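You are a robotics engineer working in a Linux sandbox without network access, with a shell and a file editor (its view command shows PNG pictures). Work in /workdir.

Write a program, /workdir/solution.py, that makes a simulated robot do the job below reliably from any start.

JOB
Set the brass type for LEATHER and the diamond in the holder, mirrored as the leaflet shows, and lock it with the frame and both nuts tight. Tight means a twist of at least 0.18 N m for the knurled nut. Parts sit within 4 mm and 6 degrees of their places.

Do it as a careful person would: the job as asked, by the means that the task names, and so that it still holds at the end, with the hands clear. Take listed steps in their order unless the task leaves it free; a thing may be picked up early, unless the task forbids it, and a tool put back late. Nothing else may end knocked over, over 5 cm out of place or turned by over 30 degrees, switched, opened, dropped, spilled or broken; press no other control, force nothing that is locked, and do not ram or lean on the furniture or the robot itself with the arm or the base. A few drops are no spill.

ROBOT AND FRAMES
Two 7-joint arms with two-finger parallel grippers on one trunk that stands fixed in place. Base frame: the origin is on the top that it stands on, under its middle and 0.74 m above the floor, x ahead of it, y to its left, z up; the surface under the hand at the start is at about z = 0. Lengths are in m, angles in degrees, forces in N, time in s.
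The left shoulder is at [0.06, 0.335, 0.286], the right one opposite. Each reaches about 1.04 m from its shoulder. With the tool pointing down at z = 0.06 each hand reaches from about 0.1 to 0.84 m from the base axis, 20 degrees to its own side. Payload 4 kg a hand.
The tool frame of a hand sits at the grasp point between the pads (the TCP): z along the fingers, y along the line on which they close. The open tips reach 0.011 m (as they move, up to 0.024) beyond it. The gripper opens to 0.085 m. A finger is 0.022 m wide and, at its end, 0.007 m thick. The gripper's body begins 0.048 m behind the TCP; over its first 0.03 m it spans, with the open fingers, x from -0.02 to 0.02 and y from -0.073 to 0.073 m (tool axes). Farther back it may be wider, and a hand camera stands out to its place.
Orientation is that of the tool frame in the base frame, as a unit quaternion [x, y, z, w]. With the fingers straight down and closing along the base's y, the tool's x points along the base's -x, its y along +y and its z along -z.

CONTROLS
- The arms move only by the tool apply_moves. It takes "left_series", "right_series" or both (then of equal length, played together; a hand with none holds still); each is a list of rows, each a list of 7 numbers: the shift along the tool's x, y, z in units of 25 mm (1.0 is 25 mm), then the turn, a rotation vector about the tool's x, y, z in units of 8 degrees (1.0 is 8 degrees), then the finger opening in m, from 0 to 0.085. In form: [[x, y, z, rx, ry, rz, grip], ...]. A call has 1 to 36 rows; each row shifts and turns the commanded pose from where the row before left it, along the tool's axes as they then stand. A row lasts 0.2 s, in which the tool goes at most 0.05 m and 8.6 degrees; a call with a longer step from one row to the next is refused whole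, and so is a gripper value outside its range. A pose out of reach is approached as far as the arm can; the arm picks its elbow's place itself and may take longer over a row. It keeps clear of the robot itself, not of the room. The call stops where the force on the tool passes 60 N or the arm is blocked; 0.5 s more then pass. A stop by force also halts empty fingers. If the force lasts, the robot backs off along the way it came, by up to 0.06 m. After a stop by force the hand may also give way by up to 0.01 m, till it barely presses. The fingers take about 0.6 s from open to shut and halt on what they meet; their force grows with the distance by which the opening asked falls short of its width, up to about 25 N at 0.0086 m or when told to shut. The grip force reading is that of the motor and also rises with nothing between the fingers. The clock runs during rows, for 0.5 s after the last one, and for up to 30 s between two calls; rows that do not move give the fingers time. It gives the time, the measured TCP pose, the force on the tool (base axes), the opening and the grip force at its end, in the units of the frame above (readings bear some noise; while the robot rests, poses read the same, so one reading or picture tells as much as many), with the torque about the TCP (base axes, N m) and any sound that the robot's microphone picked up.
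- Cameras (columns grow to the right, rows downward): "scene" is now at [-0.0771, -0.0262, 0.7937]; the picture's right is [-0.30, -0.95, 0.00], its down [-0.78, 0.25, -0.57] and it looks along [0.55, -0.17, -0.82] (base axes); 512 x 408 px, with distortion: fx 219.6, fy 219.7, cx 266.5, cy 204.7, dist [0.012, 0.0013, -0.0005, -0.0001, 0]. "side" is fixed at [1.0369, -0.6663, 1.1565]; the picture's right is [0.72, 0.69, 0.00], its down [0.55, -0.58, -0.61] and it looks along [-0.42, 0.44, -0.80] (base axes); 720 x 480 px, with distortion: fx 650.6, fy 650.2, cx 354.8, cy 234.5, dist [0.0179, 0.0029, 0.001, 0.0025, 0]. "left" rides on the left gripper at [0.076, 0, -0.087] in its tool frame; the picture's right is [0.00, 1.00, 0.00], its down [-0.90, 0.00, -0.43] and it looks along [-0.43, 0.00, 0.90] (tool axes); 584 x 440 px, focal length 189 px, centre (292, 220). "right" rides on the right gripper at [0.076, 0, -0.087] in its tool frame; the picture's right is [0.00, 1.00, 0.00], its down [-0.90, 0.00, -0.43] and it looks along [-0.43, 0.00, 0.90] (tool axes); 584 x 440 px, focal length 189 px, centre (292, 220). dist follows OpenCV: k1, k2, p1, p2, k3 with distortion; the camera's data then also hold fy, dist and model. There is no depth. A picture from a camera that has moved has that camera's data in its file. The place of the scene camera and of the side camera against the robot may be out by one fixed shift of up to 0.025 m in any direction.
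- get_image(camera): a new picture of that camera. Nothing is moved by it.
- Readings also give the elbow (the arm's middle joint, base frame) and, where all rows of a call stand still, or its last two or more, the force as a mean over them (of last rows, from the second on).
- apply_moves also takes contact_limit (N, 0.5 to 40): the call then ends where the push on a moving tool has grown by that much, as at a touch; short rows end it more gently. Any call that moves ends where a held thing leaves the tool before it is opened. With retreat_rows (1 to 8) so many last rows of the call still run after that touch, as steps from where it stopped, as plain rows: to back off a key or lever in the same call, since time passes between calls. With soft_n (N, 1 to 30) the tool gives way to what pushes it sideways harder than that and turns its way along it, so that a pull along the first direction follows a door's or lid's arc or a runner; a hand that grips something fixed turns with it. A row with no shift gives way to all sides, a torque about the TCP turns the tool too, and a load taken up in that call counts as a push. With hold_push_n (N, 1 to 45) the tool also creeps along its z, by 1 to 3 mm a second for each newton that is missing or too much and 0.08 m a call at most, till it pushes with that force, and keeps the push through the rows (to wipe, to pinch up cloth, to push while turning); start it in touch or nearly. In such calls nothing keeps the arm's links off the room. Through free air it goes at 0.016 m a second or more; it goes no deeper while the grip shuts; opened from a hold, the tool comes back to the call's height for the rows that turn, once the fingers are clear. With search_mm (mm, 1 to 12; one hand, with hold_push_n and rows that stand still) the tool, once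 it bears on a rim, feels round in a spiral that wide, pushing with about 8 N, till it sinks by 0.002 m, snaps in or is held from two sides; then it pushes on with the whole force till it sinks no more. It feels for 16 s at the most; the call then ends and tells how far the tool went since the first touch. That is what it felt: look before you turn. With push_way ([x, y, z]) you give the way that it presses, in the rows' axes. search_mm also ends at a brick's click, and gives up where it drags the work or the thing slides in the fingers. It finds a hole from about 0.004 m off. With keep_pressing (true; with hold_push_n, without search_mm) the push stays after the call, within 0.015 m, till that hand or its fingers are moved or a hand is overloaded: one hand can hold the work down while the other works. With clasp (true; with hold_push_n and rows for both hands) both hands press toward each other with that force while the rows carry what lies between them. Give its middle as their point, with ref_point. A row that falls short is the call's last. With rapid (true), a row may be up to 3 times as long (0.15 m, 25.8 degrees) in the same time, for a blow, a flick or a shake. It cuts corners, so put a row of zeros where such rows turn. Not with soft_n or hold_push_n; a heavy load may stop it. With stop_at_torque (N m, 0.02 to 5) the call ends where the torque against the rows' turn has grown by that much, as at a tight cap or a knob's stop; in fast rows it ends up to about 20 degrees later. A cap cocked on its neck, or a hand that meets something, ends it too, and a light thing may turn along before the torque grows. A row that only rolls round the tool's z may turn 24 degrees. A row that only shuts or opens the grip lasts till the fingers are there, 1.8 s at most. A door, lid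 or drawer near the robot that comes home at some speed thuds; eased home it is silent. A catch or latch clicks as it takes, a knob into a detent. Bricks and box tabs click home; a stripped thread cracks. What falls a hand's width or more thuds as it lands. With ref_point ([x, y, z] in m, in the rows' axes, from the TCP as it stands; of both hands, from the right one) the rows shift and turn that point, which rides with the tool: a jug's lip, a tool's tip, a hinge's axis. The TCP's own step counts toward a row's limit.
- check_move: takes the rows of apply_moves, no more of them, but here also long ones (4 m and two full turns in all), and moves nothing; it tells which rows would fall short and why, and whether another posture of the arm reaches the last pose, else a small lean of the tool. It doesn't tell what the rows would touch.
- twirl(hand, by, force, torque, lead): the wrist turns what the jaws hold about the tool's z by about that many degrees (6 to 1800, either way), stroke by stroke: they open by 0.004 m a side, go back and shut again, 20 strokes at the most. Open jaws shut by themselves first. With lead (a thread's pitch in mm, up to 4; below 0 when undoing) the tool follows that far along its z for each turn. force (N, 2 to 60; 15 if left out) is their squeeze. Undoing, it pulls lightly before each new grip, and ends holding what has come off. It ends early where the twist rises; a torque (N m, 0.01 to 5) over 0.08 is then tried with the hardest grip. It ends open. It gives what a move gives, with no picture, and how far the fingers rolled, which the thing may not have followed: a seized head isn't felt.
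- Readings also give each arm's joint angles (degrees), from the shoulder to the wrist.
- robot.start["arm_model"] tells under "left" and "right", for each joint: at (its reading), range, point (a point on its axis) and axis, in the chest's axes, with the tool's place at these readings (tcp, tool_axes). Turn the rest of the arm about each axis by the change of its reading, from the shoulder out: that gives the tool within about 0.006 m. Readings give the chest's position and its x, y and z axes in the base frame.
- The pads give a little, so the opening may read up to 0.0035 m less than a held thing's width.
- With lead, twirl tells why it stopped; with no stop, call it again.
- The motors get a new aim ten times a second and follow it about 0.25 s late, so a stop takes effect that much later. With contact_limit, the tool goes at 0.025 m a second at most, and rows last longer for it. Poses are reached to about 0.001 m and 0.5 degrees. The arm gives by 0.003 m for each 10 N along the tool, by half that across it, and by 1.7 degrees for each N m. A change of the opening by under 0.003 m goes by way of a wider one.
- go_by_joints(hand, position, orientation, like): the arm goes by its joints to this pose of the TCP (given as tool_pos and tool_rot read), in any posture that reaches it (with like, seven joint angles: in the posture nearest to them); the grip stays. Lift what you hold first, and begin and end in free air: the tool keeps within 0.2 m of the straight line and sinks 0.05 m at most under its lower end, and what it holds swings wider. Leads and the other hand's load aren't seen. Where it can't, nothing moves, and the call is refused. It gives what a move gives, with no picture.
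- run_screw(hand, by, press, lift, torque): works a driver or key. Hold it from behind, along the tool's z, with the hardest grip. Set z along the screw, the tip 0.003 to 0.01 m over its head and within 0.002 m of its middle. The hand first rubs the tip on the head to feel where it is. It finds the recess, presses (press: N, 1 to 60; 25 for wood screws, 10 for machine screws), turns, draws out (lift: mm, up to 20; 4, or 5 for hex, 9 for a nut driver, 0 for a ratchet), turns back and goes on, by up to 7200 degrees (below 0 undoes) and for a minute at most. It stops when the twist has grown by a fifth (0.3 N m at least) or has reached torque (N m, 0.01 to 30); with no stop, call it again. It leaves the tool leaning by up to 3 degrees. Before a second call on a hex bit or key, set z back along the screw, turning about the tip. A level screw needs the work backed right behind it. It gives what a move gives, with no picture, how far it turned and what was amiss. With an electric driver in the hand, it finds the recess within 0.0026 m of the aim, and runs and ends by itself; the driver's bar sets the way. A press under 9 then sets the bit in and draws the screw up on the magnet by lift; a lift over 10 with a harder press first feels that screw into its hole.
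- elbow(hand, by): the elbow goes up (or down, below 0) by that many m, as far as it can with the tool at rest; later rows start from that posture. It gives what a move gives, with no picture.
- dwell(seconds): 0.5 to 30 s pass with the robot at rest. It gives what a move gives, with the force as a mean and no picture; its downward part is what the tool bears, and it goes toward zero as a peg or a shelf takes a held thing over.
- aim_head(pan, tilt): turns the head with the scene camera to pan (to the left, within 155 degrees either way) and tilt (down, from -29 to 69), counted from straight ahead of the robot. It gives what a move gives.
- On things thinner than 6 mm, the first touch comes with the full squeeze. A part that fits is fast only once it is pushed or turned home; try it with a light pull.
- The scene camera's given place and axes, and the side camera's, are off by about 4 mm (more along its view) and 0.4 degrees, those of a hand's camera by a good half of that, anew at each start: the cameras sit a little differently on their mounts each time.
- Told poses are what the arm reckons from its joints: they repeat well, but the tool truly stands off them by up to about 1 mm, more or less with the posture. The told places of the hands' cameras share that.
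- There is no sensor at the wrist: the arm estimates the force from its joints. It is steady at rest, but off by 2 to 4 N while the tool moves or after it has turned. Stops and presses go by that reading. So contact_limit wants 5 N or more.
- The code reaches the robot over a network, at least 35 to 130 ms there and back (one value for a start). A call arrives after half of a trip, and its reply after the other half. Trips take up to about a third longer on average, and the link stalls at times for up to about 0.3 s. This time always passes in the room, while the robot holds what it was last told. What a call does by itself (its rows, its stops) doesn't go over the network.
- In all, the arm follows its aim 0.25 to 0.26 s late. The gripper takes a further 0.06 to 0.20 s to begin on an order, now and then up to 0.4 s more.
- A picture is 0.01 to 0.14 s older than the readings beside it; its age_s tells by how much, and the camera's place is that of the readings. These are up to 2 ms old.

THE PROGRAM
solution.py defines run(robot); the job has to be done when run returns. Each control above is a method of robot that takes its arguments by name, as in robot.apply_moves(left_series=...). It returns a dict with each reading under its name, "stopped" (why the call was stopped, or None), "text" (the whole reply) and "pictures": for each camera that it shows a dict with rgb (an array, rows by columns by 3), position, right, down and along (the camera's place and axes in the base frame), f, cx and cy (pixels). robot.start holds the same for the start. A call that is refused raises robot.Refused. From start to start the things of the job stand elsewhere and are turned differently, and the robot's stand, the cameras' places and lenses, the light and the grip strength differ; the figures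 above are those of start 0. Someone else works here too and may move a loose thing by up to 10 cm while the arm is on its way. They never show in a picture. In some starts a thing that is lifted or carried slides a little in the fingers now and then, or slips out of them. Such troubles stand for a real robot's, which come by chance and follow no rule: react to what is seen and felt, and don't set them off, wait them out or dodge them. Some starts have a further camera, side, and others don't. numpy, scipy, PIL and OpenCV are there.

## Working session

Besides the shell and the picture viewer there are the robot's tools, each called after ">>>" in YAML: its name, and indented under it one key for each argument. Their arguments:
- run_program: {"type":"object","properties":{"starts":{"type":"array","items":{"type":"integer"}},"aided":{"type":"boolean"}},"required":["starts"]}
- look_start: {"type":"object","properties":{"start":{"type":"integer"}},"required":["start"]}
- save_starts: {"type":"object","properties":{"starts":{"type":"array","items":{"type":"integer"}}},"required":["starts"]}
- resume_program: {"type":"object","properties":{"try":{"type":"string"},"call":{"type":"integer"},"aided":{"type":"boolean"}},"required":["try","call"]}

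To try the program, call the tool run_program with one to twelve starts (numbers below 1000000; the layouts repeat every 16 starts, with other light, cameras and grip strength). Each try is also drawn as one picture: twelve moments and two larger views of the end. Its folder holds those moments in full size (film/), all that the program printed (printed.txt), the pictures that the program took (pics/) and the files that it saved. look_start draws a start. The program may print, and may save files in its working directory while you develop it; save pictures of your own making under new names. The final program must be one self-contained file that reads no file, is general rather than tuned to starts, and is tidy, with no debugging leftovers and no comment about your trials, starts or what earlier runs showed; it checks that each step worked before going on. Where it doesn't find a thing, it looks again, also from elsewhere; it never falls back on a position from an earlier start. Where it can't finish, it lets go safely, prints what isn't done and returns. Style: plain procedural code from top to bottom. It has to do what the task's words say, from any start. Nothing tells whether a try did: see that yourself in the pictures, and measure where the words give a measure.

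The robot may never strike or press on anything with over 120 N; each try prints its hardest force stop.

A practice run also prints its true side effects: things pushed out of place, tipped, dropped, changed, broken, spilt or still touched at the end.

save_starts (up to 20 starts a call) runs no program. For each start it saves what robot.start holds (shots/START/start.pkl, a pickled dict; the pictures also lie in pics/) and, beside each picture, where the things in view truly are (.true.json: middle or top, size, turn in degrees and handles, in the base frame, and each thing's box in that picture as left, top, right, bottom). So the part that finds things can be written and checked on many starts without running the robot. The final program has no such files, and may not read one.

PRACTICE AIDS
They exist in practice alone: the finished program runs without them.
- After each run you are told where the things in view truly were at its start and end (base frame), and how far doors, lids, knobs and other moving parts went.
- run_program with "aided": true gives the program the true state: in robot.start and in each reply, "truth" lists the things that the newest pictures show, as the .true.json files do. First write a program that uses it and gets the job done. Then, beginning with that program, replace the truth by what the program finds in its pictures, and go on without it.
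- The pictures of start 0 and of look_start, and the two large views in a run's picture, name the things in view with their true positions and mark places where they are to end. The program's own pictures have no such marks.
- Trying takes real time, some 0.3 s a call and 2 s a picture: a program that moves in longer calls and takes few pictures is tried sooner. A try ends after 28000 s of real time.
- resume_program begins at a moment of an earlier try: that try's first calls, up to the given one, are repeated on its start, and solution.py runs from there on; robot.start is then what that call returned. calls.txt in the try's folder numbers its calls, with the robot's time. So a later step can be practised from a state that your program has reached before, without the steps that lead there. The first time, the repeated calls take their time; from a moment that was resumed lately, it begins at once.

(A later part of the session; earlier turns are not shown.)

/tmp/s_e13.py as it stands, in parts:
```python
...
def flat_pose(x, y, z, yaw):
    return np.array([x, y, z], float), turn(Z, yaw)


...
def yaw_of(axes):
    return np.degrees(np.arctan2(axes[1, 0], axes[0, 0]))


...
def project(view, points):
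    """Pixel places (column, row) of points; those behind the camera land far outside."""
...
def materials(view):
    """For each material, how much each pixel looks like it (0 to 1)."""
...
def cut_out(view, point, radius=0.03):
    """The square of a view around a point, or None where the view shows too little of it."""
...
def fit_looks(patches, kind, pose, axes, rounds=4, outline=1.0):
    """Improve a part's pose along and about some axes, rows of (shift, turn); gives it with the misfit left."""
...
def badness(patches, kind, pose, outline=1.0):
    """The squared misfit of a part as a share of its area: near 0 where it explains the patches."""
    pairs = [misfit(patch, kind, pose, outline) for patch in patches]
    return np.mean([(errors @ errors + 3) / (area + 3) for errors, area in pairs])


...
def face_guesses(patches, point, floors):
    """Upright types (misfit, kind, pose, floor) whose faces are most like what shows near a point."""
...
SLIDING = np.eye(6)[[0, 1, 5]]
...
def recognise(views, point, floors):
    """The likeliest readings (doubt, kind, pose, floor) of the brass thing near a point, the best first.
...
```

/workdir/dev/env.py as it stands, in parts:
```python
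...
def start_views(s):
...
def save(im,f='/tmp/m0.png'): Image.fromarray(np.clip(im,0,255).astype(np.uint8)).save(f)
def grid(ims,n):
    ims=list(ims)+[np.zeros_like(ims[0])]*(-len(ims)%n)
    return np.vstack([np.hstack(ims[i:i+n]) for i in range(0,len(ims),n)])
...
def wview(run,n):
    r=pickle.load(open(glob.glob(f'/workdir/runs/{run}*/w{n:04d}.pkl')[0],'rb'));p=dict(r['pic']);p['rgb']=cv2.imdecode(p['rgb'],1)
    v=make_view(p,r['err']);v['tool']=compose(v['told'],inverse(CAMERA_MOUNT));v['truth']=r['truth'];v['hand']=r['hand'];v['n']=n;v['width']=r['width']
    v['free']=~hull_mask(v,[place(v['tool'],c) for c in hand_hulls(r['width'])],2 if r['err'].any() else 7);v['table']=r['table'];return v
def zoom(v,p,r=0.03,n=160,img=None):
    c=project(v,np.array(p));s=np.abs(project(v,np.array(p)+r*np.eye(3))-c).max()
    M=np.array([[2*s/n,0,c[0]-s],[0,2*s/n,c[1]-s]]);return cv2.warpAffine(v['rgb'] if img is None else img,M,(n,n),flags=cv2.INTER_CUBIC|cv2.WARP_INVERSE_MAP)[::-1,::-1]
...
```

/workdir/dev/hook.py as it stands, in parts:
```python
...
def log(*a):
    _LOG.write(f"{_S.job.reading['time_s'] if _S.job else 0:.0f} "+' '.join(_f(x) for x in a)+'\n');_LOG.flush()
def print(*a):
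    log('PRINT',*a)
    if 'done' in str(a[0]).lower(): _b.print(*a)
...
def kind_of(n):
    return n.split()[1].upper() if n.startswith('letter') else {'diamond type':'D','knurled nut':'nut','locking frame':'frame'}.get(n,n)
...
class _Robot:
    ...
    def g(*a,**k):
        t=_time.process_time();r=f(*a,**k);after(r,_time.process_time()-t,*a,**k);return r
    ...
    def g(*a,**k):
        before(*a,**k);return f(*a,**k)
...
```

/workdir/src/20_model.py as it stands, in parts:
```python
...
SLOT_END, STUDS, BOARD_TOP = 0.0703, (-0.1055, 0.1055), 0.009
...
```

```bash
cd /workdir
for s in 41 42 47 50 53; do echo "--- $s"; grep -E "[A-Z]{4,}|refused|move lean|turn lean" runs/021_start$s/log.txt | cut -c1-170 | head -24; done
```

```text
--- 41
209 == plan D [327 -72.4 6.5] skip 0 (right move lean 0 to [560 -151 6.5]) cpu 0.674
244 == plan D [560 -150 6.5] skip 0 (right turn lean -26 to [560 -151 12]) cpu 0.159
264 refused go_by_joints it found no way there; nothing moved
434 SEARCH (the left tool went since the first touch: [-0.01, -0.0019, -0.0028])
452 SEARCH (the left tool went since the first touch: [-0.0002, 0.0015, -0.0071])
505 insert FAILED [-5.2 0 55.5]
505 PUT ASIDE
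548 insert FAILED [-5.3 0 55.4]
548 PUT ASIDE
596 insert FAILED [-5.1 0.2 55.5]
596 PUT ASIDE
646 insert FAILED [-4.8 0 53.2]
646 PUT ASIDE
694 insert FAILED [-5.3 0.2 54.7]
694 PUT ASIDE
746 insert FAILED [-5.3 0.4 54.9]
746 PUT ASIDE
816 insert FAILED [-5.3 -0.1 55.5]
816 PUT ASIDE
882 insert FAILED [-5 0 55.2]
882 PUT ASIDE
930 insert FAILED [-4.6 -0.4 55.5]
930 PUT ASIDE
970 insert FAILED [-4.9 0 54.8]
--- 42
244 LOOK AGAIN L [450 159 12]
254 TAKE FAILED
320 STOPPED 323 go_by_joints stopped (left hand): the held thing left the tool; the commanded pose  ([550 280 241] [613 -16.2 853])
320 SOUND (heard: thud)
323 TRAVEL FAILED left [-4.2 17.4 -8.8 102 -2.9 42.9 83.3] [19.7 21.1 0 123 0 35.9 115]
323 PUT ASIDE
324 PRINT The letter A slipped out of the fingers.
324 LOOK AGAIN A [530 388 127]
345 STOPPED 348 go_by_joints stopped (left hand): the held thing left the tool; the commanded pose  ([380 221 114] [613 -16.4 853])
348 TRAVEL FAILED left [16.7 21.2 -2.4 123 1.6 35.7 114] [19.7 21.1 0 123 0 35.9 115]
348 PUT ASIDE
349 PRINT The letter A slipped out of the fingers.
349 LOOK AGAIN A [516 271 67.7]
448 SEARCH (the left tool went since the first touch: [0.0017, 0.0056, -0.0009])
466 SEARCH (the left tool went since the first touch: [0.0051, 0.0019, -0.009] stopped in row 2 (left hand): it sank and bears again, or is held from two sides; the comma
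502 insert FAILED [3.8 3.2 54.8]
502 PUT ASIDE
538 insert FAILED [3.8 3.6 55.2]
538 PUT ASIDE
596 insert FAILED [4.5 3.5 54.7]
596 PUT ASIDE
633 STOPPED 635 go_by_joints stopped (left hand): the held thing left the tool; the commanded pose  ([417 262 114] [613 -16.3 853])
635 TRAVEL FAILED left [8.8 23.8 -2.2 118 1.3 38.3 123] [11.6 23.8 0 118 0 38.1 123]
635 PUT ASIDE
--- 47
242 STOPPED 242 apply_moves stopped in row 1 (right hand): the held thing left the tool; the comma ([613 15.8 853] [462 -38.3 89.9])
242 PRINT The letter L slipped out of the fingers.
243 LOOK AGAIN L [458 -36.6 12]
255 TAKE FAILED
255 == plan A [535 -391 20.4] skip 0 (right turn lean -26 to [324 -397 13.6]) cpu 0.175
270 STOPPED 274 go_by_joints stopped (right hand): the held thing left the tool; the commanded pose ([613 15.7 853] [639 -579 339])
270 SOUND (heard: thud)
274 TRAVEL FAILED right [-26 17.5 -5.1 96.9 12.1 21 -16.6] [-74 56.9 0 130 125 -62 5.97]
274 PUT ASIDE
275 PRINT The letter A slipped out of the fingers.
275 LOOK AGAIN A [587 -486 180]
326 == plan L [459 -34.7 12] skip 1 (right move lean 0 to [466 -170 12]) cpu 0.32
399 == plan E [17.2 98.3 12] skip 0 (right move lean 0 to [466 -170 12]) cpu 0.307
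550 SEARCH (the left tool went since the first touch: [-0.0035, 0.0043, -0.0023])
568 SEARCH (the left tool went since the first touch: [-0.0028, 0.0016, -0.0048])
591 == plan E [411 129 12] skip 0 (right move lean -25 to [466 -170 12]) cpu 0.215
755 == plan nut [718 -729 12.1] skip 0 (right move lean 15 to [466 -170 12.1]) cpu 0.89
791 == plan nut [468 -166 12.8] skip 0 (right move lean 0 to [466 -170 12.8]) cpu 1.06
823 == plan nut [466 -169 12.8] skip 0 (right turn lean -26 to [317 -319 11.5]) cpu 0.211
847 refused go_by_joints it found no way there; nothing moved
882 == plan nut [752 -548 11.5] skip 0 (right move lean -15 to [466 -170 11.5]) cpu 1.9
931 STOPPED 934 go_by_joints stopped (right hand): the held thing left the tool; the commanded pose ([612 15 853] [362 -162 119])
934 TRAVEL FAILED right [27.8 21.4 -1.1 121 0.5 37.4 77.3] [32.9 16.9 0 126 0 36.6 62.1]
934 PUT ASIDE
--- 50
346 STOPPED 350 go_by_joints stopped (left hand): the held thing left the tool; the commanded pose  ([506 -39.8 114] [699 -335 853])
350 TRAVEL FAILED left [39.3 46.4 -0.2 72.8 -0.1 60.9 -39.1] [40.2 46.7 0 71.9 0 61.3 -40.2]
350 PUT ASIDE
351 PRINT The letter T slipped out of the fingers.
351 LOOK AGAIN T [332 -118 62.8]
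368 == plan L [447 -115 11.4] skip 0 (right turn lean -26 to [500 -203 13.6]) cpu 0.198
431 STOPPED 435 go_by_joints stopped (right hand): the held thing left the tool; the commanded pose ([613 15 854] [508 -157 95.1])
435 TRAVEL FAILED right [17.8 37.3 -5 96.4 4.4 46.6 16.2] [24.7 41.7 -14.7 84.1 11.7 55.8 138]
435 PUT ASIDE
436 PRINT The letter T slipped out of the fingers.
436 LOOK AGAIN T [503 -180 53.6]
520 STOPPED 521 apply_moves stopped in row 1 (right hand): the held thing left the tool; the comma ([613 14.9 854] [415 96.9 89.9])
521 PRINT The letter E slipped out of the fingers.
522 LOOK AGAIN E [411 98.7 12]
534 TAKE FAILED
534 == plan D [428 141 11.4] skip 0 (right move lean 0 to [500 -153 11.4]) cpu 0.829
568 == plan L [499 -153 11.4] skip 0 (right turn lean -26 to [500 -153 13.6]) cpu 0.174
581 STOPPED 584 go_by_joints stopped (right hand): the held thing left the tool; the commanded pose ([613 14.9 854] [635 -138 132])
584 TRAVEL FAILED right [26.8 50 0.1 64.1 17.8 68.7 2.2] [-16 57.6 0 110 104 -68.4 -12.7]
584 PUT ASIDE
584 PRINT The letter L slipped out of the fingers.
584 LOOK AGAIN L [567 -146 70.7]
637 == plan R [89.1 31.6 21] skip 0 (right move lean 30 to [500 -153 12]) cpu 0.468
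652 refused go_by_joints it found no way there; nothing moved
--- 53
234 == plan D [339 -5 6.5] skip 0 (right move lean -25 to [500 -154 6.5]) cpu 0.741
270 == plan L [500 -154 7.5] skip 0 (right turn lean -26 to [440 -154 12]) cpu 0.171
286 refused go_by_joints it found no way there; nothing moved
286 refused go_by_joints it found no way there; nothing moved
345 == plan E [158 -225 12] skip 0 (right move lean 50 to [500 -254 12]) cpu 0.456
420 == plan A [101 51.1 21] skip 0 (right move lean 15 to [500 -154 12]) cpu 0.391
590 == plan D [43 -90.2 12] skip 0 (left move lean -15 to [500 56.1 12]) cpu 0.289
707 LOOK AGAIN frame [481 -43.9 46.8]
716 TAKE FAILED
722 sighted 465 frame  NONE 0.395 (E off [1.2 0.5 -11.7] 0 0)
722 LOOK AGAIN frame [474 -43.5 47.7]
731 TAKE FAILED
738 sighted 477 frame  NONE 0.45 (E off [-4.6 0.5 1.5] 0 0)
738 LOOK AGAIN frame [480 -43.5 34.5]
747 TAKE FAILED
774 SEARCH (the right tool went since the first touch: [0.0017, 0.0015, -0.0059] stopped in row 2 (right hand): it sank and bears again, or is held from two sides; the co
994 == plan nut [868 80.2 11.5] skip 0 (right move lean 40 to [500 56.1 11.5]) cpu 1.65
1277 PRINT Done: the type is set and locked.
```

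```bash
cd /workdir; ./py <<E
V=[wview('021_start44',n) for n in (76,78,80)]
p=[0.402,-0.153,0.012]
ims=[zoom(v,p,0.04,240) for v in V]+[np.dstack([zoom(v,p,0.04,240,materials(v)['brass'])*255]*3) for v in V]
V=[wview('021_start46',n) for n in (178,180,182)]
p=[0.505,-0.205,0.012]
ims+=[zoom(v,p,0.04,240) for v in V]
save(grid(ims,3))
E
```

```text
(no output)
```

View /tmp/m0.png

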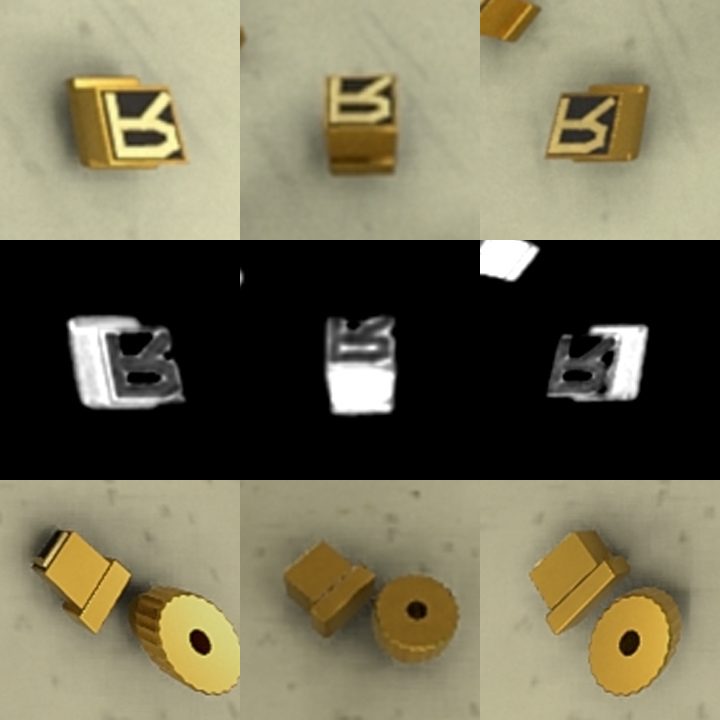

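```bash
cd /workdir; awk '$1>=675 && $1<=800' runs/021_start53/log.txt | cut -c1-230; echo;  awk '$1>=235 && $1<=330' runs/021_start47/log.txt | cut -c1-230;  awk '$1>=700 && $1<=980' runs/021_start47/log.txt | cut -c1-230
```

```text
680 press [-0.1 -0.1 3.9] 0.004 stop (-1.5 -0.4 -2.9) w 44.1 34
680 insert ok [-0.1 -0.1 3.9]
682 sighted 435 frame seat [5.6 -0.8 0 0 0 0.4] 0.511 (H off [-2.3 1.1 1.5] 180 0)
682 look at frame [500 -43.9 34.5]
692 fit_frame (440 442 444) (0.482 -0.0439 0) [474 -43.6 46.8] 0.0515 tilt 0.301 0.595 (E off [1.5 0.6 -10.8] 0 0) cpu 3.35
692 find_frame 444 (([474 -43.6 46.8] 0.0515 0.405 (E off [1.5 0.6 -10.8] 0 0))) cpu 4.18
692 == plan frame [474 -43.6 46.8] skip 0 (right seat lean 0 to [500 -43.9 34.5]) cpu 0.934
699 sighted 447 frame  [7.9 -0.2 0 0 0 0] 0.494 (E off [-6.3 0.9 -10.8] 0 0)
707 LOOK AGAIN frame [481 -43.9 46.8]
716 fit_frame (458 460 462) (0.482 -0.0419 1) [474 -43.5 47.7] 0.0554 tilt 0.0617 0.574 (E off [1.2 0.5 -11.7] 0 0) cpu 3.38
716 find_frame 462 (([474 -43.5 47.7] 0.0554 0.426 (E off [1.2 0.5 -11.7] 0 0))) cpu 4.22
716 TAKE FAILED
716 == plan frame [474 -43.5 47.7] skip 0 (right seat lean 0 to [500 -43.9 34.5]) cpu 0.917
722 sighted 465 frame  NONE 0.395 (E off [1.2 0.5 -11.7] 0 0)
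722 LOOK AGAIN frame [474 -43.5 47.7]
731 fit_frame (470 472 474) (0.482 -0.0439 0) [480 -43.5 34.5] 0.303 tilt 0 0.518 (E off [-4.6 0.5 1.5] 0 0) cpu 3.24
731 find_frame 474 (([480 -43.5 34.5] 0.303 0.482 (E off [-4.6 0.5 1.5] 0 0))) cpu 4.07
731 TAKE FAILED
731 == plan frame [480 -43.5 34.5] skip 1 (right seat lean 15 to [500 -43.9 34.5]) cpu 0.907
738 sighted 477 frame  NONE 0.45 (E off [-4.6 0.5 1.5] 0 0)
738 LOOK AGAIN frame [480 -43.5 34.5]
747 fit_frame (482 484 486) (0.482 -0.0419 0) [498 -43.4 32.9] 0.355 tilt 0.847 0.628 (frame off [0.5 1.4 2.1] -180 0) cpu 3
747 find_frame 486 (([498 -43.4 32.9] 0.355 0.372 (frame off [0.5 1.4 2.1] -180 0))) cpu 3.8
747 TAKE FAILED
747 == plan nut [590 -214 11.5] skip 0 (right seat lean 0 to [394 -44 48]) cpu 0.136
754 sighted 489 nut  [0.4 -0.6 0 0 0 0] 0.0399 (nut off [0.4 2.2 0.5] -88 0)
773 press [-0.1 -0.2 12.3] 0.004 stop (-1 0.2 -0.1) w 26 33.9
774 SEARCH (the right tool went since the first touch: [0.0017, 0.0015, -0.0059] stopped in row 2 (right hand): it sank and bears again, or is held from two sides; the commanded pose is now the measured one)
778 insert ok [1.3 1.6 6.5]
778 twirl 720 0.2 720 None

235 sighted 121 L  [0.6 0.4 0 0 0 1.2] 0.0489 (L off [0.1 -0.4 0] 162 0)
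242 STOPPED 242 apply_moves stopped in row 1 (right hand): the held thing left the tool; the comma ([613 15.8 853] [462 -38.3 89.9])
242 PRINT The letter L slipped out of the fingers.
243 LOOK AGAIN L [458 -36.6 12]
255 recognise (133 135 137) [411 126 16] ((E 0.086 0 -114 1) (E 0.402 0.009 -112 1) (L 0.756 0 -110 1)) (E off [-1 0 0] -113 0) cpu 1.08
255 TAKE FAILED
255 == plan A [535 -391 20.4] skip 0 (right turn lean -26 to [324 -397 13.6]) cpu 0.175
263 sighted 141 A  [-0.8 0.5 2.6 0 6.8 -1.2] 0.154 (nut off [-2.5 4.3 0.6] -155 0)
270 STOPPED 274 go_by_joints stopped (right hand): the held thing left the tool; the commanded pose ([613 15.7 853] [639 -579 339])
270 SOUND (heard: thud)
274 TRAVEL FAILED right [-26 17.5 -5.1 96.9 12.1 21 -16.6] [-74 56.9 0 130 125 -62 5.97]
274 PUT ASIDE
275 PRINT The letter A slipped out of the fingers.
275 LOOK AGAIN A [587 -486 180]
310 survey (154 156 158 160 162 164 166 168) ([452 -29] [716 -727])
317 recognise (170 172 174) [452 -28.8 16] ((L 0.091 0 162 1) (L 0.24 0 -17 1) (L 0.247 0 -20 1)) (L off [-0.2 -1.3 0] 163 0) cpu 0.959
326 recognise (176 178 180) [716 -727 16] ((nut 0.039 0 140 0.4) (nut 0.039 0 139 0.4) (nut 0.124 0 136 0)) (nut off [-0.1 -0.9 -0.1] 88 71) cpu 1.09
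326 == plan L [459 -34.7 12] skip 1 (right move lean 0 to [466 -170 12]) cpu 0.32
704 sighted 399 D  [-0.3 -0.4 0 0 0 -0.1] 0.0703 (D off [-0.4 -0.9 0] -143 0)
722 press [-0.1 0 -0.1] 0.004 stop (-1.5 -3 -0.6) w 18.8 23.9
723 insert ok [-0.1 0 -0.1]
726 sighted 415 D seat [-0.9 0.2 0 0 0 0.5] 0.0464 (D off [-0.5 -0.6 0] 135 0)
726 == plan frame [609 -376 23.5] skip 0 (right seat lean 0 to [395 -241 34.5]) cpu 0.793
731 sighted 418 frame  [0.4 0.2 0 0 0 0.2] 0.943 (frame off [-0.4 -1 0.5] 51 0)
752 press [0 0.2 2.1] 0.004 stop (0.2 0.4 -3.6) w 44.1 23.8
753 insert ok [0 0.2 2.1]
755 sighted 435 frame seat [-0.1 -0.8 0 0 0 0.1] 0.739 (frame off [-0.5 -0.5 0.5] 135 0)
755 == plan nut [718 -729 12.1] skip 0 (right move lean 15 to [466 -170 12.1]) cpu 0.89
762 sighted 438 nut  [-0.4 0.2 -0.6 0 0 0] 0.0881 (nut off [0 -0.2 -0.1] 88 71)
780 press [-0.5 -0.1 -0.1] 0.005 stop (-1 -0.2 -1.1) w 22.9 23.6
782 look at nut [466 -170 12.1]
791 recognise (452 454 456) [466 -170 12.1] ((nut 0.042 0 141 0) (nut 0.043 0 140 0) (nut 0.043 0 141 0)) (nut off [0.5 -0.8 0.2] 140 90) cpu 1.6
791 == plan nut [468 -166 12.8] skip 0 (right move lean 0 to [466 -170 12.8]) cpu 1.06
797 sighted 459 nut  [-0.2 0 -0.9 0 0 0] 0.0569 (nut off [1 0 0.2] 140 90)
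812 press [0.4 0.2 0.1] 0.005  (-0.3 -3.5 6.3) w 25.2 24.2
815 look at nut [466 -170 12.8]
823 recognise (473 475 477) [466 -170 12.8] ((nut 0.056 0 169 0) (nut 0.12 0 173 0.4) (L 0.141 0 -5 -0.2)) (nut off [0 0.1 0.2] 170 90) cpu 1.64
823 == plan nut [466 -169 12.8] skip 0 (right turn lean -26 to [317 -319 11.5]) cpu 0.211
836 sighted 481 nut  [0 0 0.8 0 0 0] 0.0539 (nut off [-0.1 -0.7 0.2] 170 90)
847 refused go_by_joints it found no way there; nothing moved
863 press [0.1 -0.6 1.4] 0.005 stop (-0.1 -0.6 0.2) w 25.2 23.6
865 look at nut [317 -319 11.5]
882 recognise (501 503 505) [317 -319 11.5] ((nut 0.056 0 9 1) (nut 0.117 0 -157 0) (nut 0.118 0 -179 0)) (nut off [0 -1.1 0.5] 94 0) cpu 1.4
882 == plan nut [752 -548 11.5] skip 0 (right move lean -15 to [466 -170 11.5]) cpu 1.9
891 sighted 509 nut  [-0.6 0.6 0 0 0 0] 0.0455 (nut off [0.2 -1 0.5] 157 0)
908 press [0 0 -0.9] 0.005 stop (-1 -0.5 -0.4) w 25.5 23.3
910 look at nut [466 -170 11.5]
919 recognise (523 525 527) [466 -170 11.5] ((nut 0.05 0 -5 1) (nut 0.121 0 -98 0) (nut 0.135 0 -75 0)) (nut off [-0.5 -1.3 0.5] 158 0) cpu 1.73
919 == plan nut [466 -171 11.5] skip 0 (right seat lean 0 to [320 -166 48]) cpu 0.176
924 sighted 530 nut  [-0.3 0 0 0 0 0] 0.0558 (nut off [-0.2 -1.3 0.5] 158 0)
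931 STOPPED 934 go_by_joints stopped (right hand): the held thing left the tool; the commanded pose ([612 15 853] [362 -162 119])
934 TRAVEL FAILED right [27.8 21.4 -1.1 121 0.5 37.4 77.3] [32.9 16.9 0 126 0 36.6 62.1]
934 PUT ASIDE
934 PRINT The nut slipped out of the fingers.
934 LOOK AGAIN nut [414 -166 65.3]
946 recognise (542 544 546) [381 -132 16] ((nut 0.044 0 -43 0.4) (nut 0.08 0 -45 0) (nut 0.092 0 -37 0)) (nut off [0.4 -0.5 -0.1] -27 72) cpu 1.54
946 == plan nut [381 -132 12.1] skip 0 (left turn lean -26 to [423 -128 11.5]) cpu 0.183
962 sighted 552 nut  [0.9 0.1 -0.3 0 0 0] 0.104 (nut off [-0.5 -0.2 -0.1] -27 72)
```

```bash
cd /workdir; cat > dev/recs.py <<'E'
import sys,re,glob
n=0
for f in sorted(sum([glob.glob(f'/workdir/runs/{r}*/log.txt') for r in sys.argv[1:]],[])):
    for l in open(f):
        m=re.match(r'(\d+) recognise \(([\d ]+)\) \[(.*?)\] \((\((\w+) (\S+) (\S+) (\S+) (\S+)\))?(.*)\) \((\w+) off \[(.*?)\] (\S+) (\S+)\)',l)
        if not m: continue
        n+=1
        if not m[4]: print(f.split('/')[-2],l[:150].strip());continue
        off=max(abs(float(x)) for x in m[12].split());tilt=float(m[14]) if m[14]!='None' else 0
        lying=tilt>20 and m[11]!='nut'
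        ok=(m[5]==m[11] or lying and m[5]!='nut' and float(m[9])<.9) and off<3 and float(m[6])<0.15
        if not ok: print(f.split('/')[-2],re.sub(r' cpu.*','',l.strip())[:200])
print(n)
E
python3 dev/recs.py 017 021
```

```text
017_start32 101 recognise (45 47 49) [786 -160 16] () (frame off [20.2 68.4 8] 98 0) cpu 0.0287
017_start32 108 recognise (51 53 55) [818 -156 16] () (frame off [-12.4 63.7 8] 98 0) cpu 0.0287
017_start32 222 recognise (130 132 134) [505 267 16] ((D 0.476 0 -115 0) (D 0.476 0 65 0) (nut 0.494 0 -30 0.4)) (D off [-139 -165 5.5] 61 0)
017_start33 196 recognise (108 110 112) [420 62.9 16] ((D 0.151 0 123 1) (D 0.151 0 -57 1) (nut 0.44 0 -2 -1)) (D off [-0 0.2 0] 121 0)
017_start34 102 recognise (44 46 48) [787 -149 16] () (frame off [15.2 68.9 8] 101 0) cpu 0.0504
017_start34 108 recognise (50 52 54) [818 -143 16] () (frame off [-16.2 63.1 8] 101 0) cpu 0.029
017_start35 104 recognise (45 47 49) [777 -75.4 16] () (frame off [14.2 70.4 8] 101 0) cpu 0.031
017_start35 110 recognise (51 53 55) [809 -69.3 16] ((F 0.516 0.009 110 1) (L 0.547 0.009 177 1) (F 0.6 0.009 -178 1)) (frame off [-4.3 55.5 3] 101 0)
017_start35 140 recognise (69 71 73) [287 -204 16] ((L 0.191 0 -20 1) (L 0.192 0 -15 1) (L 0.34 0 159 1)) (L off [-0.1 1.6 0] -19 0)
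017_start35 196 recognise (105 107 109) [752 52.2 16] () (frame off [39.2 -57.2 8] 101 0) cpu 0.0296
017_start35 217 recognise (117 119 121) [109 80.7 16] ((T 0.314 0 64 1) (T 0.388 0 -116 1) (T 0.393 0.009 64 1)) (T off [25 -40.7 9] 63 0)
017_start35 225 recognise (123 125 127) [123 -3.1 16] ((F 0.265 0.009 5 1) (L 0.512 0.009 -179 -0.2) (L 0.517 0.009 1 -0.2)) (F off [-0.7 1 0] 5 0)
017_start35 921 recognise (543 545 547) [740 53.9 16] ((L 0.481 0.009 -64 1) (L 0.557 0.009 135 1) (F 0.592 0.009 70 1)) (nut off [-186 81.4 -9] -46 0)
017_start35 1301 recognise (619 621 623) [292 302 16] () (nut off [275 -178 -4] -46 0) cpu 0.0268
017_start35 1320 recognise (632 634 636) [780 55.9 16] ((F 0.559 0.009 80 1) (F 0.562 0.009 -101 1) (L 0.564 0.009 -42 1)) (nut off [-218 68 -9] -46 0)
017_start35 1328 recognise (638 640 642) [802 -70.7 16] ((F 0.541 0.009 63 1) (F 0.549 0.009 80 1) (L 0.61 0.009 102 1)) (L off [-236 15.6 15] 0 0)
017_start36 102 recognise (45 47 49) [730 -11.3 16] () (frame off [66.9 39.3 8] 57 0) cpu 0.0509
017_start36 195 recognise (112 114 116) [501 96.2 16] ((E 0.245 0 23 1) (L 0.489 0 17 -0.2) (L 0.491 0 -162 -0.2)) (E off [0.4 -1.3 0] 23 0)
017_start37 100 recognise (45 47 49) [725 -162 16] () (frame off [18.6 68.8 8] 99 0) cpu 0.0302
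017_start37 107 recognise (51 53 55) [576 -161 16] ((E 0.157 0 -20 1) (L 0.409 0 158 -0.2) (L 0.409 0 -23 -0.2)) (E off [-0.1 0.8 0] -20 0)
017_start37 123 recognise (63 65 67) [370 53.6 16] ((H 0.176 0 33 1) (H 0.176 0 -147 1) (L 0.487 0 -59 0)) (H off [0.2 0.1 0] -147 0)
017_start37 218 recognise (124 126 128) [756 -157 16] () (frame off [-12.5 63.9 8] 99 0) cpu 0.0298
017_start38 136 recognise (62 64 66) [411 -102 16] ((nut 0.347 0 0 -1) (D 0.382 0 -24 0) (D 0.382 0 156 0)) (H off [-0.8 0.5 0.5] -21 0)
017_start38 160 recognise (80 82 84) [394 2.1 16] ((L 0.364 0 64 1) (L 0.495 0 -115 1) (L 0.547 0 -128 1)) (L off [-31.9 80.9 0] 64 0)
017_start38 273 recognise (142 144 146) [693 -175 16] ((F 0.403 0 39 1) (L 0.447 0 131 1) (L 0.467 0 119 1)) (nut off [-145 11.6 0] -73 0)
017_start38 478 recognise (283 285 287) [466 -171 12] ((H 0.163 0 157 1) (H 0.163 0 -23 1) (nut 0.411 0 8 -1)) (H off [-0.7 -1.1 0] -22 0)
017_start39 184 recognise (94 96 98) [463 263 16] ((D 0.493 0 -112 0) (D 0.493 0 68 0) (L 0.519 0 59 0)) (R off [-167 -23.1 5.5] -40 0)
017_start39 223 recognise (119 121 123) [147 122 16] () (A off [52.7 -0 -6] -65 90) cpu 0.0313
017_start39 350 recognise (190 192 194) [471 270 16] ((T 0.487 0 120 1) (T 0.495 0 -96 1) (D 0.536 0 32 -0.2)) (R off [-155 -22.3 0] -40 0)
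021_start40 165 recognise (76 78 80) [325 -66.1 16] ((E 0.319 0 -1 1) (E 0.45 0.009 -3 1) (nut 0.566 0 13 -1)) (T off [62.7 -32.4 0] 96 0)
021_start40 645 recognise (357 359 361) [376 -224 36] ((E 0.348 0.024 -47 1) (L 0.504 0.024 -121 -0.2) (nut 0.509 0.024 72 0.4)) (E off [0.6 -0.4 0] -46 0)
021_start40 688 recognise (379 381 383) [378 -210 16] ((nut 0.43 0.024 7 0) (nut 0.441 0.024 46 0.4) (nut 0.468 0.024 75 0.4)) (E off [-7.8 1.7 -0.8] -46 0)
021_start40 727 recognise (401 403 405) [375 -212 16] ((D 0.448 0.024 46 0) (D 0.448 0.024 -134 0) (nut 0.45 0.024 42 0.4)) (E off [-8.4 4.8 5.5] -46 0)
021_start42 159 recognise (63 65 67) [309 322 16] ((D 0.312 0 41 -0.2) (D 0.312 0 -139 -0.2) (D 0.343 0 -144 -0.2)) (D off [-1.5 2.5 0.6] 43 0)
021_start42 946 recognise (560 562 564) [427 273 36] ((R 0.213 0.024 -136 1) (F 0.307 0.024 -135 1) (T 0.4 0.024 -47 0)) (R off [-0.2 1.6 0] -135 0)
021_start42 986 recognise (590 592 594) [427 273 36] ((R 0.199 0.024 -135 1) (F 0.299 0.024 -134 1) (T 0.406 0.024 -45 0)) (R off [-0.9 2 0] -135 0)
021_start42 1040 recognise (621 623 625) [427 273 36] ((R 0.202 0.024 -134 1) (F 0.297 0.024 -134 1) (L 0.416 0.024 -45 0)) (R off [-0.5 1.8 0] -134 0)
021_start42 1078 recognise (651 653 655) [427 273 36] ((R 0.221 0.024 -136 1) (F 0.305 0.024 -134 1) (L 0.386 0.024 -45 0)) (R off [-0.1 1.7 0] -135 0)
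021_start42 1118 recognise (682 684 686) [427 273 36] ((R 0.209 0.024 -135 1) (F 0.307 0.024 -133 1) (D 0.404 0.024 -44 0)) (R off [-0.1 2.5 0] -135 0)
021_start42 1156 recognise (712 714 716) [427 273 36] ((R 0.211 0.024 -135 1) (F 0.305 0.024 -135 1) (L 0.4 0.024 -48 0)) (R off [-0.2 1.5 0] -135 0)
021_start42 1195 recognise (743 745 747) [427 273 36] ((R 0.218 0.024 -136 1) (F 0.307 0.024 -135 1) (T 0.41 0.024 -47 0)) (R off [-0.1 1.7 0] -135 0)
021_start42 1212 recognise (755 757 759) [430 276 16] ((R 0.23 0.024 -135 1) (F 0.327 0.024 -132 1) (T 0.398 0.024 -44 0)) (R off [-0.3 1.6 0] -135 0)
021_start42 1229 recognise (767 769 771) [430 275 16] ((R 0.244 0.024 -135 1) (F 0.338 0.024 -132 1) (T 0.409 0.024 134 0)) (R off [0 1.8 0] -135 0)
021_start42 1287 recognise (799 801 803) [427 273 36] ((R 0.231 0.024 -136 1) (F 0.302 0.024 -136 1) (A 0.473 0.024 -132 0)) (R off [0.4 1.1 0] -136 0)
021_start42 1339 recognise (830 832 834) [427 273 36] ((R 0.194 0.024 -135 1) (F 0.281 0.024 -135 1) (D 0.374 0.024 -44 0)) (R off [-0.2 1.5 0] -135 0)
021_start42 1387 recognise (860 862 864) [427 273 36] ((R 0.208 0.024 -135 1) (F 0.282 0.024 -134 1) (T 0.452 0.024 49 0)) (R off [0.4 1.4 0] -135 0)
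021_start42 1436 recognise (890 892 894) [427 273 36] ((R 0.207 0.024 -135 1) (F 0.301 0.024 -134 1) (L 0.408 0.024 -46 0)) (R off [-0.1 2.4 0] -135 0)
021_start42 1486 recognise (920 922 924) [427 273 36] ((R 0.229 0.024 -135 1) (F 0.301 0.024 -134 1) (T 0.458 0.024 50 0)) (R off [0.6 0.9 0] -135 0)
021_start42 1514 recognise (932 934 936) [430 276 16] ((R 0.229 0.024 -135 1) (F 0.333 0.024 -133 1) (L 0.398 0.024 -47 0)) (R off [-0.2 2.2 0] -135 0)
021_start42 1562 recognise (963 965 967) [427 273 36] ((R 0.22 0.024 -135 1) (F 0.295 0.024 -133 1) (D 0.553 0 134 -1)) (R off [0.9 1.3 0] -135 0)
021_start42 1609 recognise (992 994 996) [427 273 36] ((R 0.208 0.024 -135 1) (F 0.298 0.024 -135 1) (L 0.413 0.024 -45 0)) (R off [-0.1 2.3 0] -135 0)
021_start42 1673 recognise (1024 1026 1028) [427 273 36] ((R 0.222 0.024 -132 1) (F 0.304 0.024 -130 1) (A 0.468 0.024 48 0)) (R off [0 0.4 0] -132 0)
021_start42 1702 recognise (1036 1038 1040) [430 276 16] ((R 0.241 0.024 -132 1) (F 0.346 0.024 -130 1) (T 0.413 0.024 -47 0)) (R off [-0.6 1.6 0] -132 0)
021_start42 1742 recognise (1066 1068 1070) [427 273 36] ((R 0.199 0.024 -135 1) (F 0.295 0.024 -134 1) (L 0.39 0.024 -43 0)) (R off [-0.5 1.8 0] -135 0)
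021_start44 127 recognise (58 60 62) [481 62.6 16] ((A 0.162 0 35 1) (D 0.502 0 -146 0) (D 0.502 0 34 0)) (A off [0.4 -0.6 0] 35 0)
021_start44 157 recognise (76 78 80) [382 -146 16] ((nut 0.298 0 -4 -1) (D 0.314 0 -26 0) (D 0.314 0 154 0)) (R off [1.2 -0.1 0.5] 60 0)
021_start45 625 recognise (330 332 334) [431 -36.9 16] ((D 0.207 0.024 -12 -0.2) (D 0.207 0.024 168 -0.2) (D 0.482 0.01 166 -0.2)) (R off [3.1 2.6 2.6] -88 69)
021_start46 187 recognise (106 108 110) [460 68.5 16] ((D 0.167 0 85 1) (D 0.167 0 -95 1) (D 0.417 0 85 -0.2)) (D off [0.7 0 0] 85 0)
021_start46 301 recognise (178 180 182) [500 -202 12] ((N 0.864 0.009 -114 -0.2) (N 0.864 0.009 66 -0.2) (N 0.882 0 -116 -0.2)) (nut off [13.4 -5.7 -8.4] 137 0)
021_start46 335 recognise (200 202 204) [505 -207 16] ((N 0.837 0.009 -103 -0.2) (N 0.837 0.009 77 -0.2) (N 0.855 0.009 -113 -1)) (nut off [10.2 -3.5 -8.4] 137 0)
021_start46 346 recognise (207 209 211) [725 -21.9 16] () (frame off [48.4 60.9 8] 78 0) cpu 0.0236
021_start46 385 recognise (229 231 233) [506 -206 16] ((N 0.838 0.009 -104 -0.2) (N 0.838 0.009 76 -0.2) (N 0.854 0.009 -111 -1)) (nut off [10.2 -3.2 -8.4] 137 0)
021_start47 108 recognise (43 45 47) [539 -386 16] ((A 0.164 0.009 24 -0.2) (A 0.165 0.009 -157 -0.2) (T 0.181 0.009 14 -0.2)) (nut off [-2.1 1.6 0.6] -155 0)
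021_start50 102 recognise (44 46 48) [787 -149 16] () (frame off [14.8 68.8 8] 101 0) cpu 0.0264
021_start50 109 recognise (50 52 54) [819 -143 16] () (frame off [-16.8 63.1 8] 101 0) cpu 0.0277
021_start53 106 recognise (45 47 49) [574 -163 16] ((E 0.165 0 -20 1) (L 0.445 0 164 -0.2) (D 0.447 0 164 -0.2)) (E off [0.2 1.7 0] -20 0)
021_start53 216 recognise (118 120 122) [726 -164 16] () (frame off [17.5 71 8] 99 0) cpu 0.0247
021_start53 224 recognise (124 126 128) [758 -159 16] () (frame off [-13.9 66 8] 99 0) cpu 0.026
397
```

```bash
cd /workdir; ./py <<E
ims=[]
for run,ns,p in (('021_start47',(43,45,47),(.533,-.389,.021)),('021_start42',(63,65,67),(.305,.319,.012)),('021_start40',(76,78,80),(.328,-.071,.012)),('021_start42',(560,562,564),(.427,.273,.036))):
    V=[wview(run,n) for n in ns]
    ims+=[zoom(v,p,0.035,170) for v in V]+[np.dstack([zoom(v,p,0.035,170,materials(v)['brass'])*255]*3) for v in V]
save(grid(ims,6))
v=wview('021_start47',131) if glob.glob('/workdir/runs/021_start47/w0131.pkl') else None
print(sorted(os.path.basename(f) for f in glob.glob('/workdir/runs/021_start47/w01[23]*')))
E
grep -n "plan E" -B3 -A3 runs/021_start40/log.txt | head -5 | cut -c1-200; head -8 runs/021_start40/log.txt | cut -c1-250
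```

```text
['w0121.pkl', 'w0130.pkl', 'w0133.pkl', 'w0135.pkl', 'w0137.pkl']
28-312 press [0.5 0 0.1] 0.004 stop (-0.4 -0.8 1.1) w 18.8 26.4
29-313 insert ok [0.6 0 0.1]
30-315 sighted 166 L seat [0.7 -0.3 0 0 0 -0.3] 0.0291 (L off [1 0.5 0] -45 0)
31:315 == plan E [257 113 12] skip 0 (right seat lean 0 to [427 -275 36]) cpu 0.0151
32-320 sighted 169 E  [-0.7 -0.3 0 0 0 0.1] 0.0615 (E off [0.4 0.3 0] -46 0)
35 fit_camera 4 [8.7 0.1 0 0 0 0] [1.29 -0.306 -2.82 0.0134 0.173 0.316] 0.997 cpu 1.73
59 fit_camera 4 [1.6 -1.4 0 0 0 -0.1] [0.527 0.845 6.09 -0.0125 -0.11 0.109] 1 cpu 2.03
59 holder [394 -242 0] -45.1 (right left)
97 survey (22 25 27 29 31 33 35 37) ([384 -98] [253 112] [325 -66] [144 120] [149 49] [142 -34] [201 -210] [98 -159] [138 -231] [25 -175] [676 -264] [724 -446])
105 fit_frame (39 41 43) (0.574 -0.468 66) [574 -468 22.3] 66.4 tilt 0.569 0.974 (frame off [-0.3 1 1.7] 67 0) cpu 2.93
105 find_frame 43 (([574 -468 22.3] 66.4 0.0261 (frame off [-0.3 1 1.7] 67 0))) cpu 3.73
117 recognise (45 47 49) [724 -446 16] ((nut 0.028 0.009 6 1) (nut 0.102 0.009 -169 0) (nut 0.112 0.009 55 0)) (nut off [0.7 0.6 0.5] 31 0) cpu 1.6
125 recognise (51 53 55) [676 -264 16] ((nut 0.057 0 -1 1) (nut 0.098 0 -167 0) (nut 0.1 0 37 0)) (nut off [0 1.5 0.5] 145 0) cpu 1.77
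```

View /tmp/m0.png

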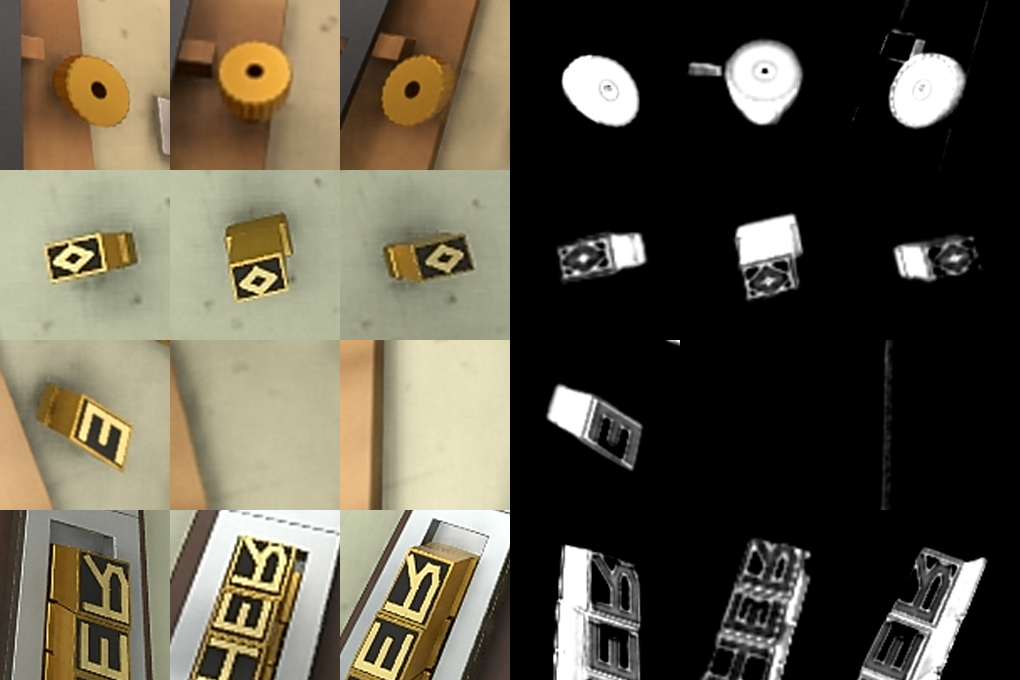

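```bash
cd /workdir; ./py <<E
for run,ns,p in (('021_start47',(43,45,47),(.539,-.386,.016)),('021_start42',(63,65,67),(.309,.322,.016))):
    V=[wview(run,n) for n in ns];p=np.array(p)
    P=[cut_out(v,p) for v in V]
    print([float(q['brass'].mean()) for q in P])
    R=recognise(V,p,(0.0,BOARD_TOP))
    for r in R: print(round(r[0],3),r[1],r[2][0]*1000,round(yaw_of(r[2][1])),r[2][1][2,2].round(2),r[3])
    G=face_guesses(P,p,(0.0,BOARD_TOP))
    print([(round(float(g[0]),2),g[1],round(yaw_of(g[2][1])),g[3],(g[2][0]*1000).round()) for g in G[:8]])
    T=[t for t in V[0]['truth'] if 'centre' in t and np.linalg.norm(t['centre'][:2]-p[:2])<0.02][0]
    k=kind_of(T['name']);pose=flat_pose(*T['centre'],T['yaw'])
    pose=fit_looks(P,k,pose,SLIDING,5)
    print('truth',k,T['centre'],pose[0],badness(P,k,pose),[badness([q],k,pose) for q in P],[badness([q],k,pose,0) for q in P])
E
```

```text
[0.1893158257007599, 0.21481916308403015, 0.2000616192817688]
0.164 A [ 535.119 -390.606   20.407] 24 -0.17 0.009
0.165 A [ 535.102 -390.641   20.407] -157 -0.17 0.009
0.181 T [ 534.839 -389.968   20.407] 14 -0.17 0.009
0.186 nut [ 536.21  -388.114   21.803] -73 0.0 0.009
0.21 A [ 536.01  -388.558   19.   ] 28 0.0 0.009
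0.211 A [ 535.851 -388.362   19.   ] -152 0.0 0.009
0.215 nut [ 535.243 -391.618   21.069] -160 0.37 0.009
0.232 nut [ 534.675 -391.639   21.069] -168 0.37 0.009
0.99 L [ 548.766 -390.419   21.   ] 170 1.0 0.009
1.03 L [ 547.919 -383.977   21.   ] -168 1.0 0.009
1.065 L [ 548.2   -397.414   21.   ] -131 1.0 0.009
1.38 L [ 553.297 -389.452   12.   ] 170 1.0 0.0
1.438 L [ 553.578 -375.255   21.   ] 141 1.0 0.009
[(0.22, 'L', 170, 0.0, array([ 553., -390.,   12.])), (0.23, 'L', -170, 0.009, array([ 548., -384.,   21.])), (0.24, 'L', -160, 0.009, array([ 547., -383.,   21.])), (0.24, 'L', 160, 0.0, array([ 553., -392.,   12.])), (0.27, 'L', -130, 0.009, array([ 548., -397.,   21.])), (0.27, 'L', -150, 0.009, array([ 546., -381.,   21.])), (0.27, 'L', 180, 0.009, array([ 549., -384.,   21.])), (0.27, 'L', 140, 0.009, array([ 553., -375.,   21.]))]
truth nut [0.533, -0.389, 0.021] [ 0.534 -0.389  0.021] 0.056356344 [np.float32(0.039259445), np.float32(0.0773938), np.float32(0.052415792)] [np.float32(0.012939821), np.float32(0.058812425), np.float32(0.06430186)]
[0.06919380277395248, 0.12286198884248734, 0.05557061359286308]
0.312 D [306.519 316.51   11.407] 41 -0.17 0.0
0.312 D [306.519 316.51   11.407] -139 -0.17 0.0
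0.343 D [305.722 318.054  11.407] -144 -0.17 0.0
0.343 D [305.722 318.054  11.407] 36 -0.17 0.0
0.346 L [306.927 316.576  11.407] -139 -0.17 0.0
0.351 L [307.036 316.071  11.407] 42 -0.17 0.0
0.358 D [307.193 316.058  10.8  ] 38 -1.0 0.0
0.358 D [307.193 316.058  10.8  ] -142 -1.0 0.0
0.761 L [316.115 332.881  12.   ] 136 1.0 0.0
0.808 F [310.742 333.552  12.   ] 87 1.0 0.0
0.849 L [319.428 334.733  21.   ] 139 1.0 0.009
0.854 L [322.094 330.71   12.   ] 81 1.0 0.0
0.865 L [320.968 333.164  12.   ] 101 1.0 0.0
[(0.19, 'D', 40, 0.0, array([305., 317.,  12.])), (0.19, 'D', -140, 0.0, array([305., 317.,  12.])), (0.2, 'L', 130, 0.009, array([319., 335.,  21.])), (0.22, 'L', 120, 0.0, array([316., 333.,  12.])), (0.23, 'L', 140, 0.009, array([319., 335.,  21.])), (0.23, 'L', 110, 0.0, array([317., 333.,  12.])), (0.23, 'L', 120, 0.009, array([320., 335.,  21.])), (0.23, 'L', 130, 0.0, array([316., 333.,  12.]))]
truth D [0.305, 0.319, 0.012] [0.305 0.317 0.012] 0.09862187 [np.float32(0.08780219), np.float32(0.083313), np.float32(0.124750406)] [np.float32(0.08287214), np.float32(0.111554265), np.float32(0.06355158)]
```

```bash
cd /workdir; ./py <<E
v=wview('021_start47',130)
im=v['rgb'].copy();im[~v['free']]*=0.6
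b=(materials(v)['brass']>0.5)&v['free']
im2=im.copy();im2[b]=(255,0,0)
print(project(v,np.array([.458,-.037,.012])),v['pose'][0])
save(np.hstack([im,im2]))
E
head -5 runs/021_start47/log.txt | cut -c1-250
```

```text
[290.463 133.752] [ 0.464 -0.037  0.302]
34 fit_camera 3 [-3.5 0.4 0 0 0 0.1] [-0.681 0.65 -2.52 0.0512 0.262 -0.103] 1.01 cpu 1.31
57 fit_camera 4 [-0.9 -0.6 0 0 0 -0.1] [2.03 -4.5 -4.69 -0.0749 0.0494 0.123] 1 cpu 1.74
57 holder [395 -241 0] -45 (right left)
94 survey (20 23 25 27 29 31 33 35) ([316 68] [356 -72] [150 49] [142 -33] [19 100] [154 -150] [360 -335] [524 -180] [539 -386] [750 -547] [454 -38])
101 fit_frame (37 39 41) (0.609 -0.377 51) [609 -376 23.5] 51.3 tilt 1.21e-06 0.87 (frame off [-0.4 -0.5 0.5] 51 0) cpu 0.774
```

View /tmp/m0.png

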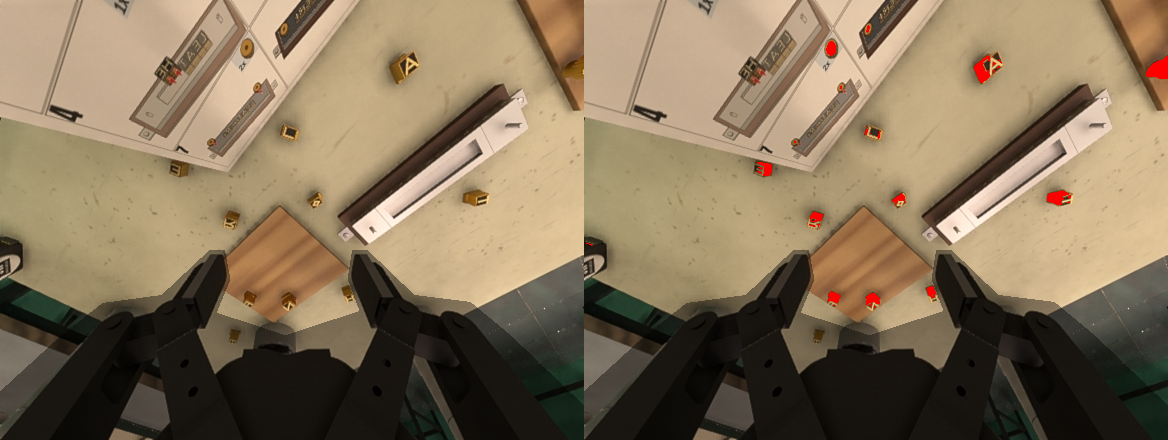

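```bash
cd /workdir; ls runs/021_start47 | grep -v "^w0" ; ls runs/021_start47/film | head; ./py <<E
ims=[]
for s in (15,9,10,2):
    st,V=start_views(s)
    print(s,list(V))
    v=V['scene'];ims.append(v['rgb'])
save(grid(ims,2))
E
```

```text
calls.txt
film
film.png
log.txt
pics
printed.txt
solution.py
00_0s.png
01_47s.png
02_99s.png
03_147s.png
04_238s.png
05_326s.png
06_500s.png
07_704s.png
08_870s.png
09_1016s.png
15 ['scene', 'right', 'left', 'side']
9 ['scene', 'right', 'left', 'side']
10 ['scene', 'right', 'left', 'side']
2 ['scene', 'right', 'left', 'side']
```

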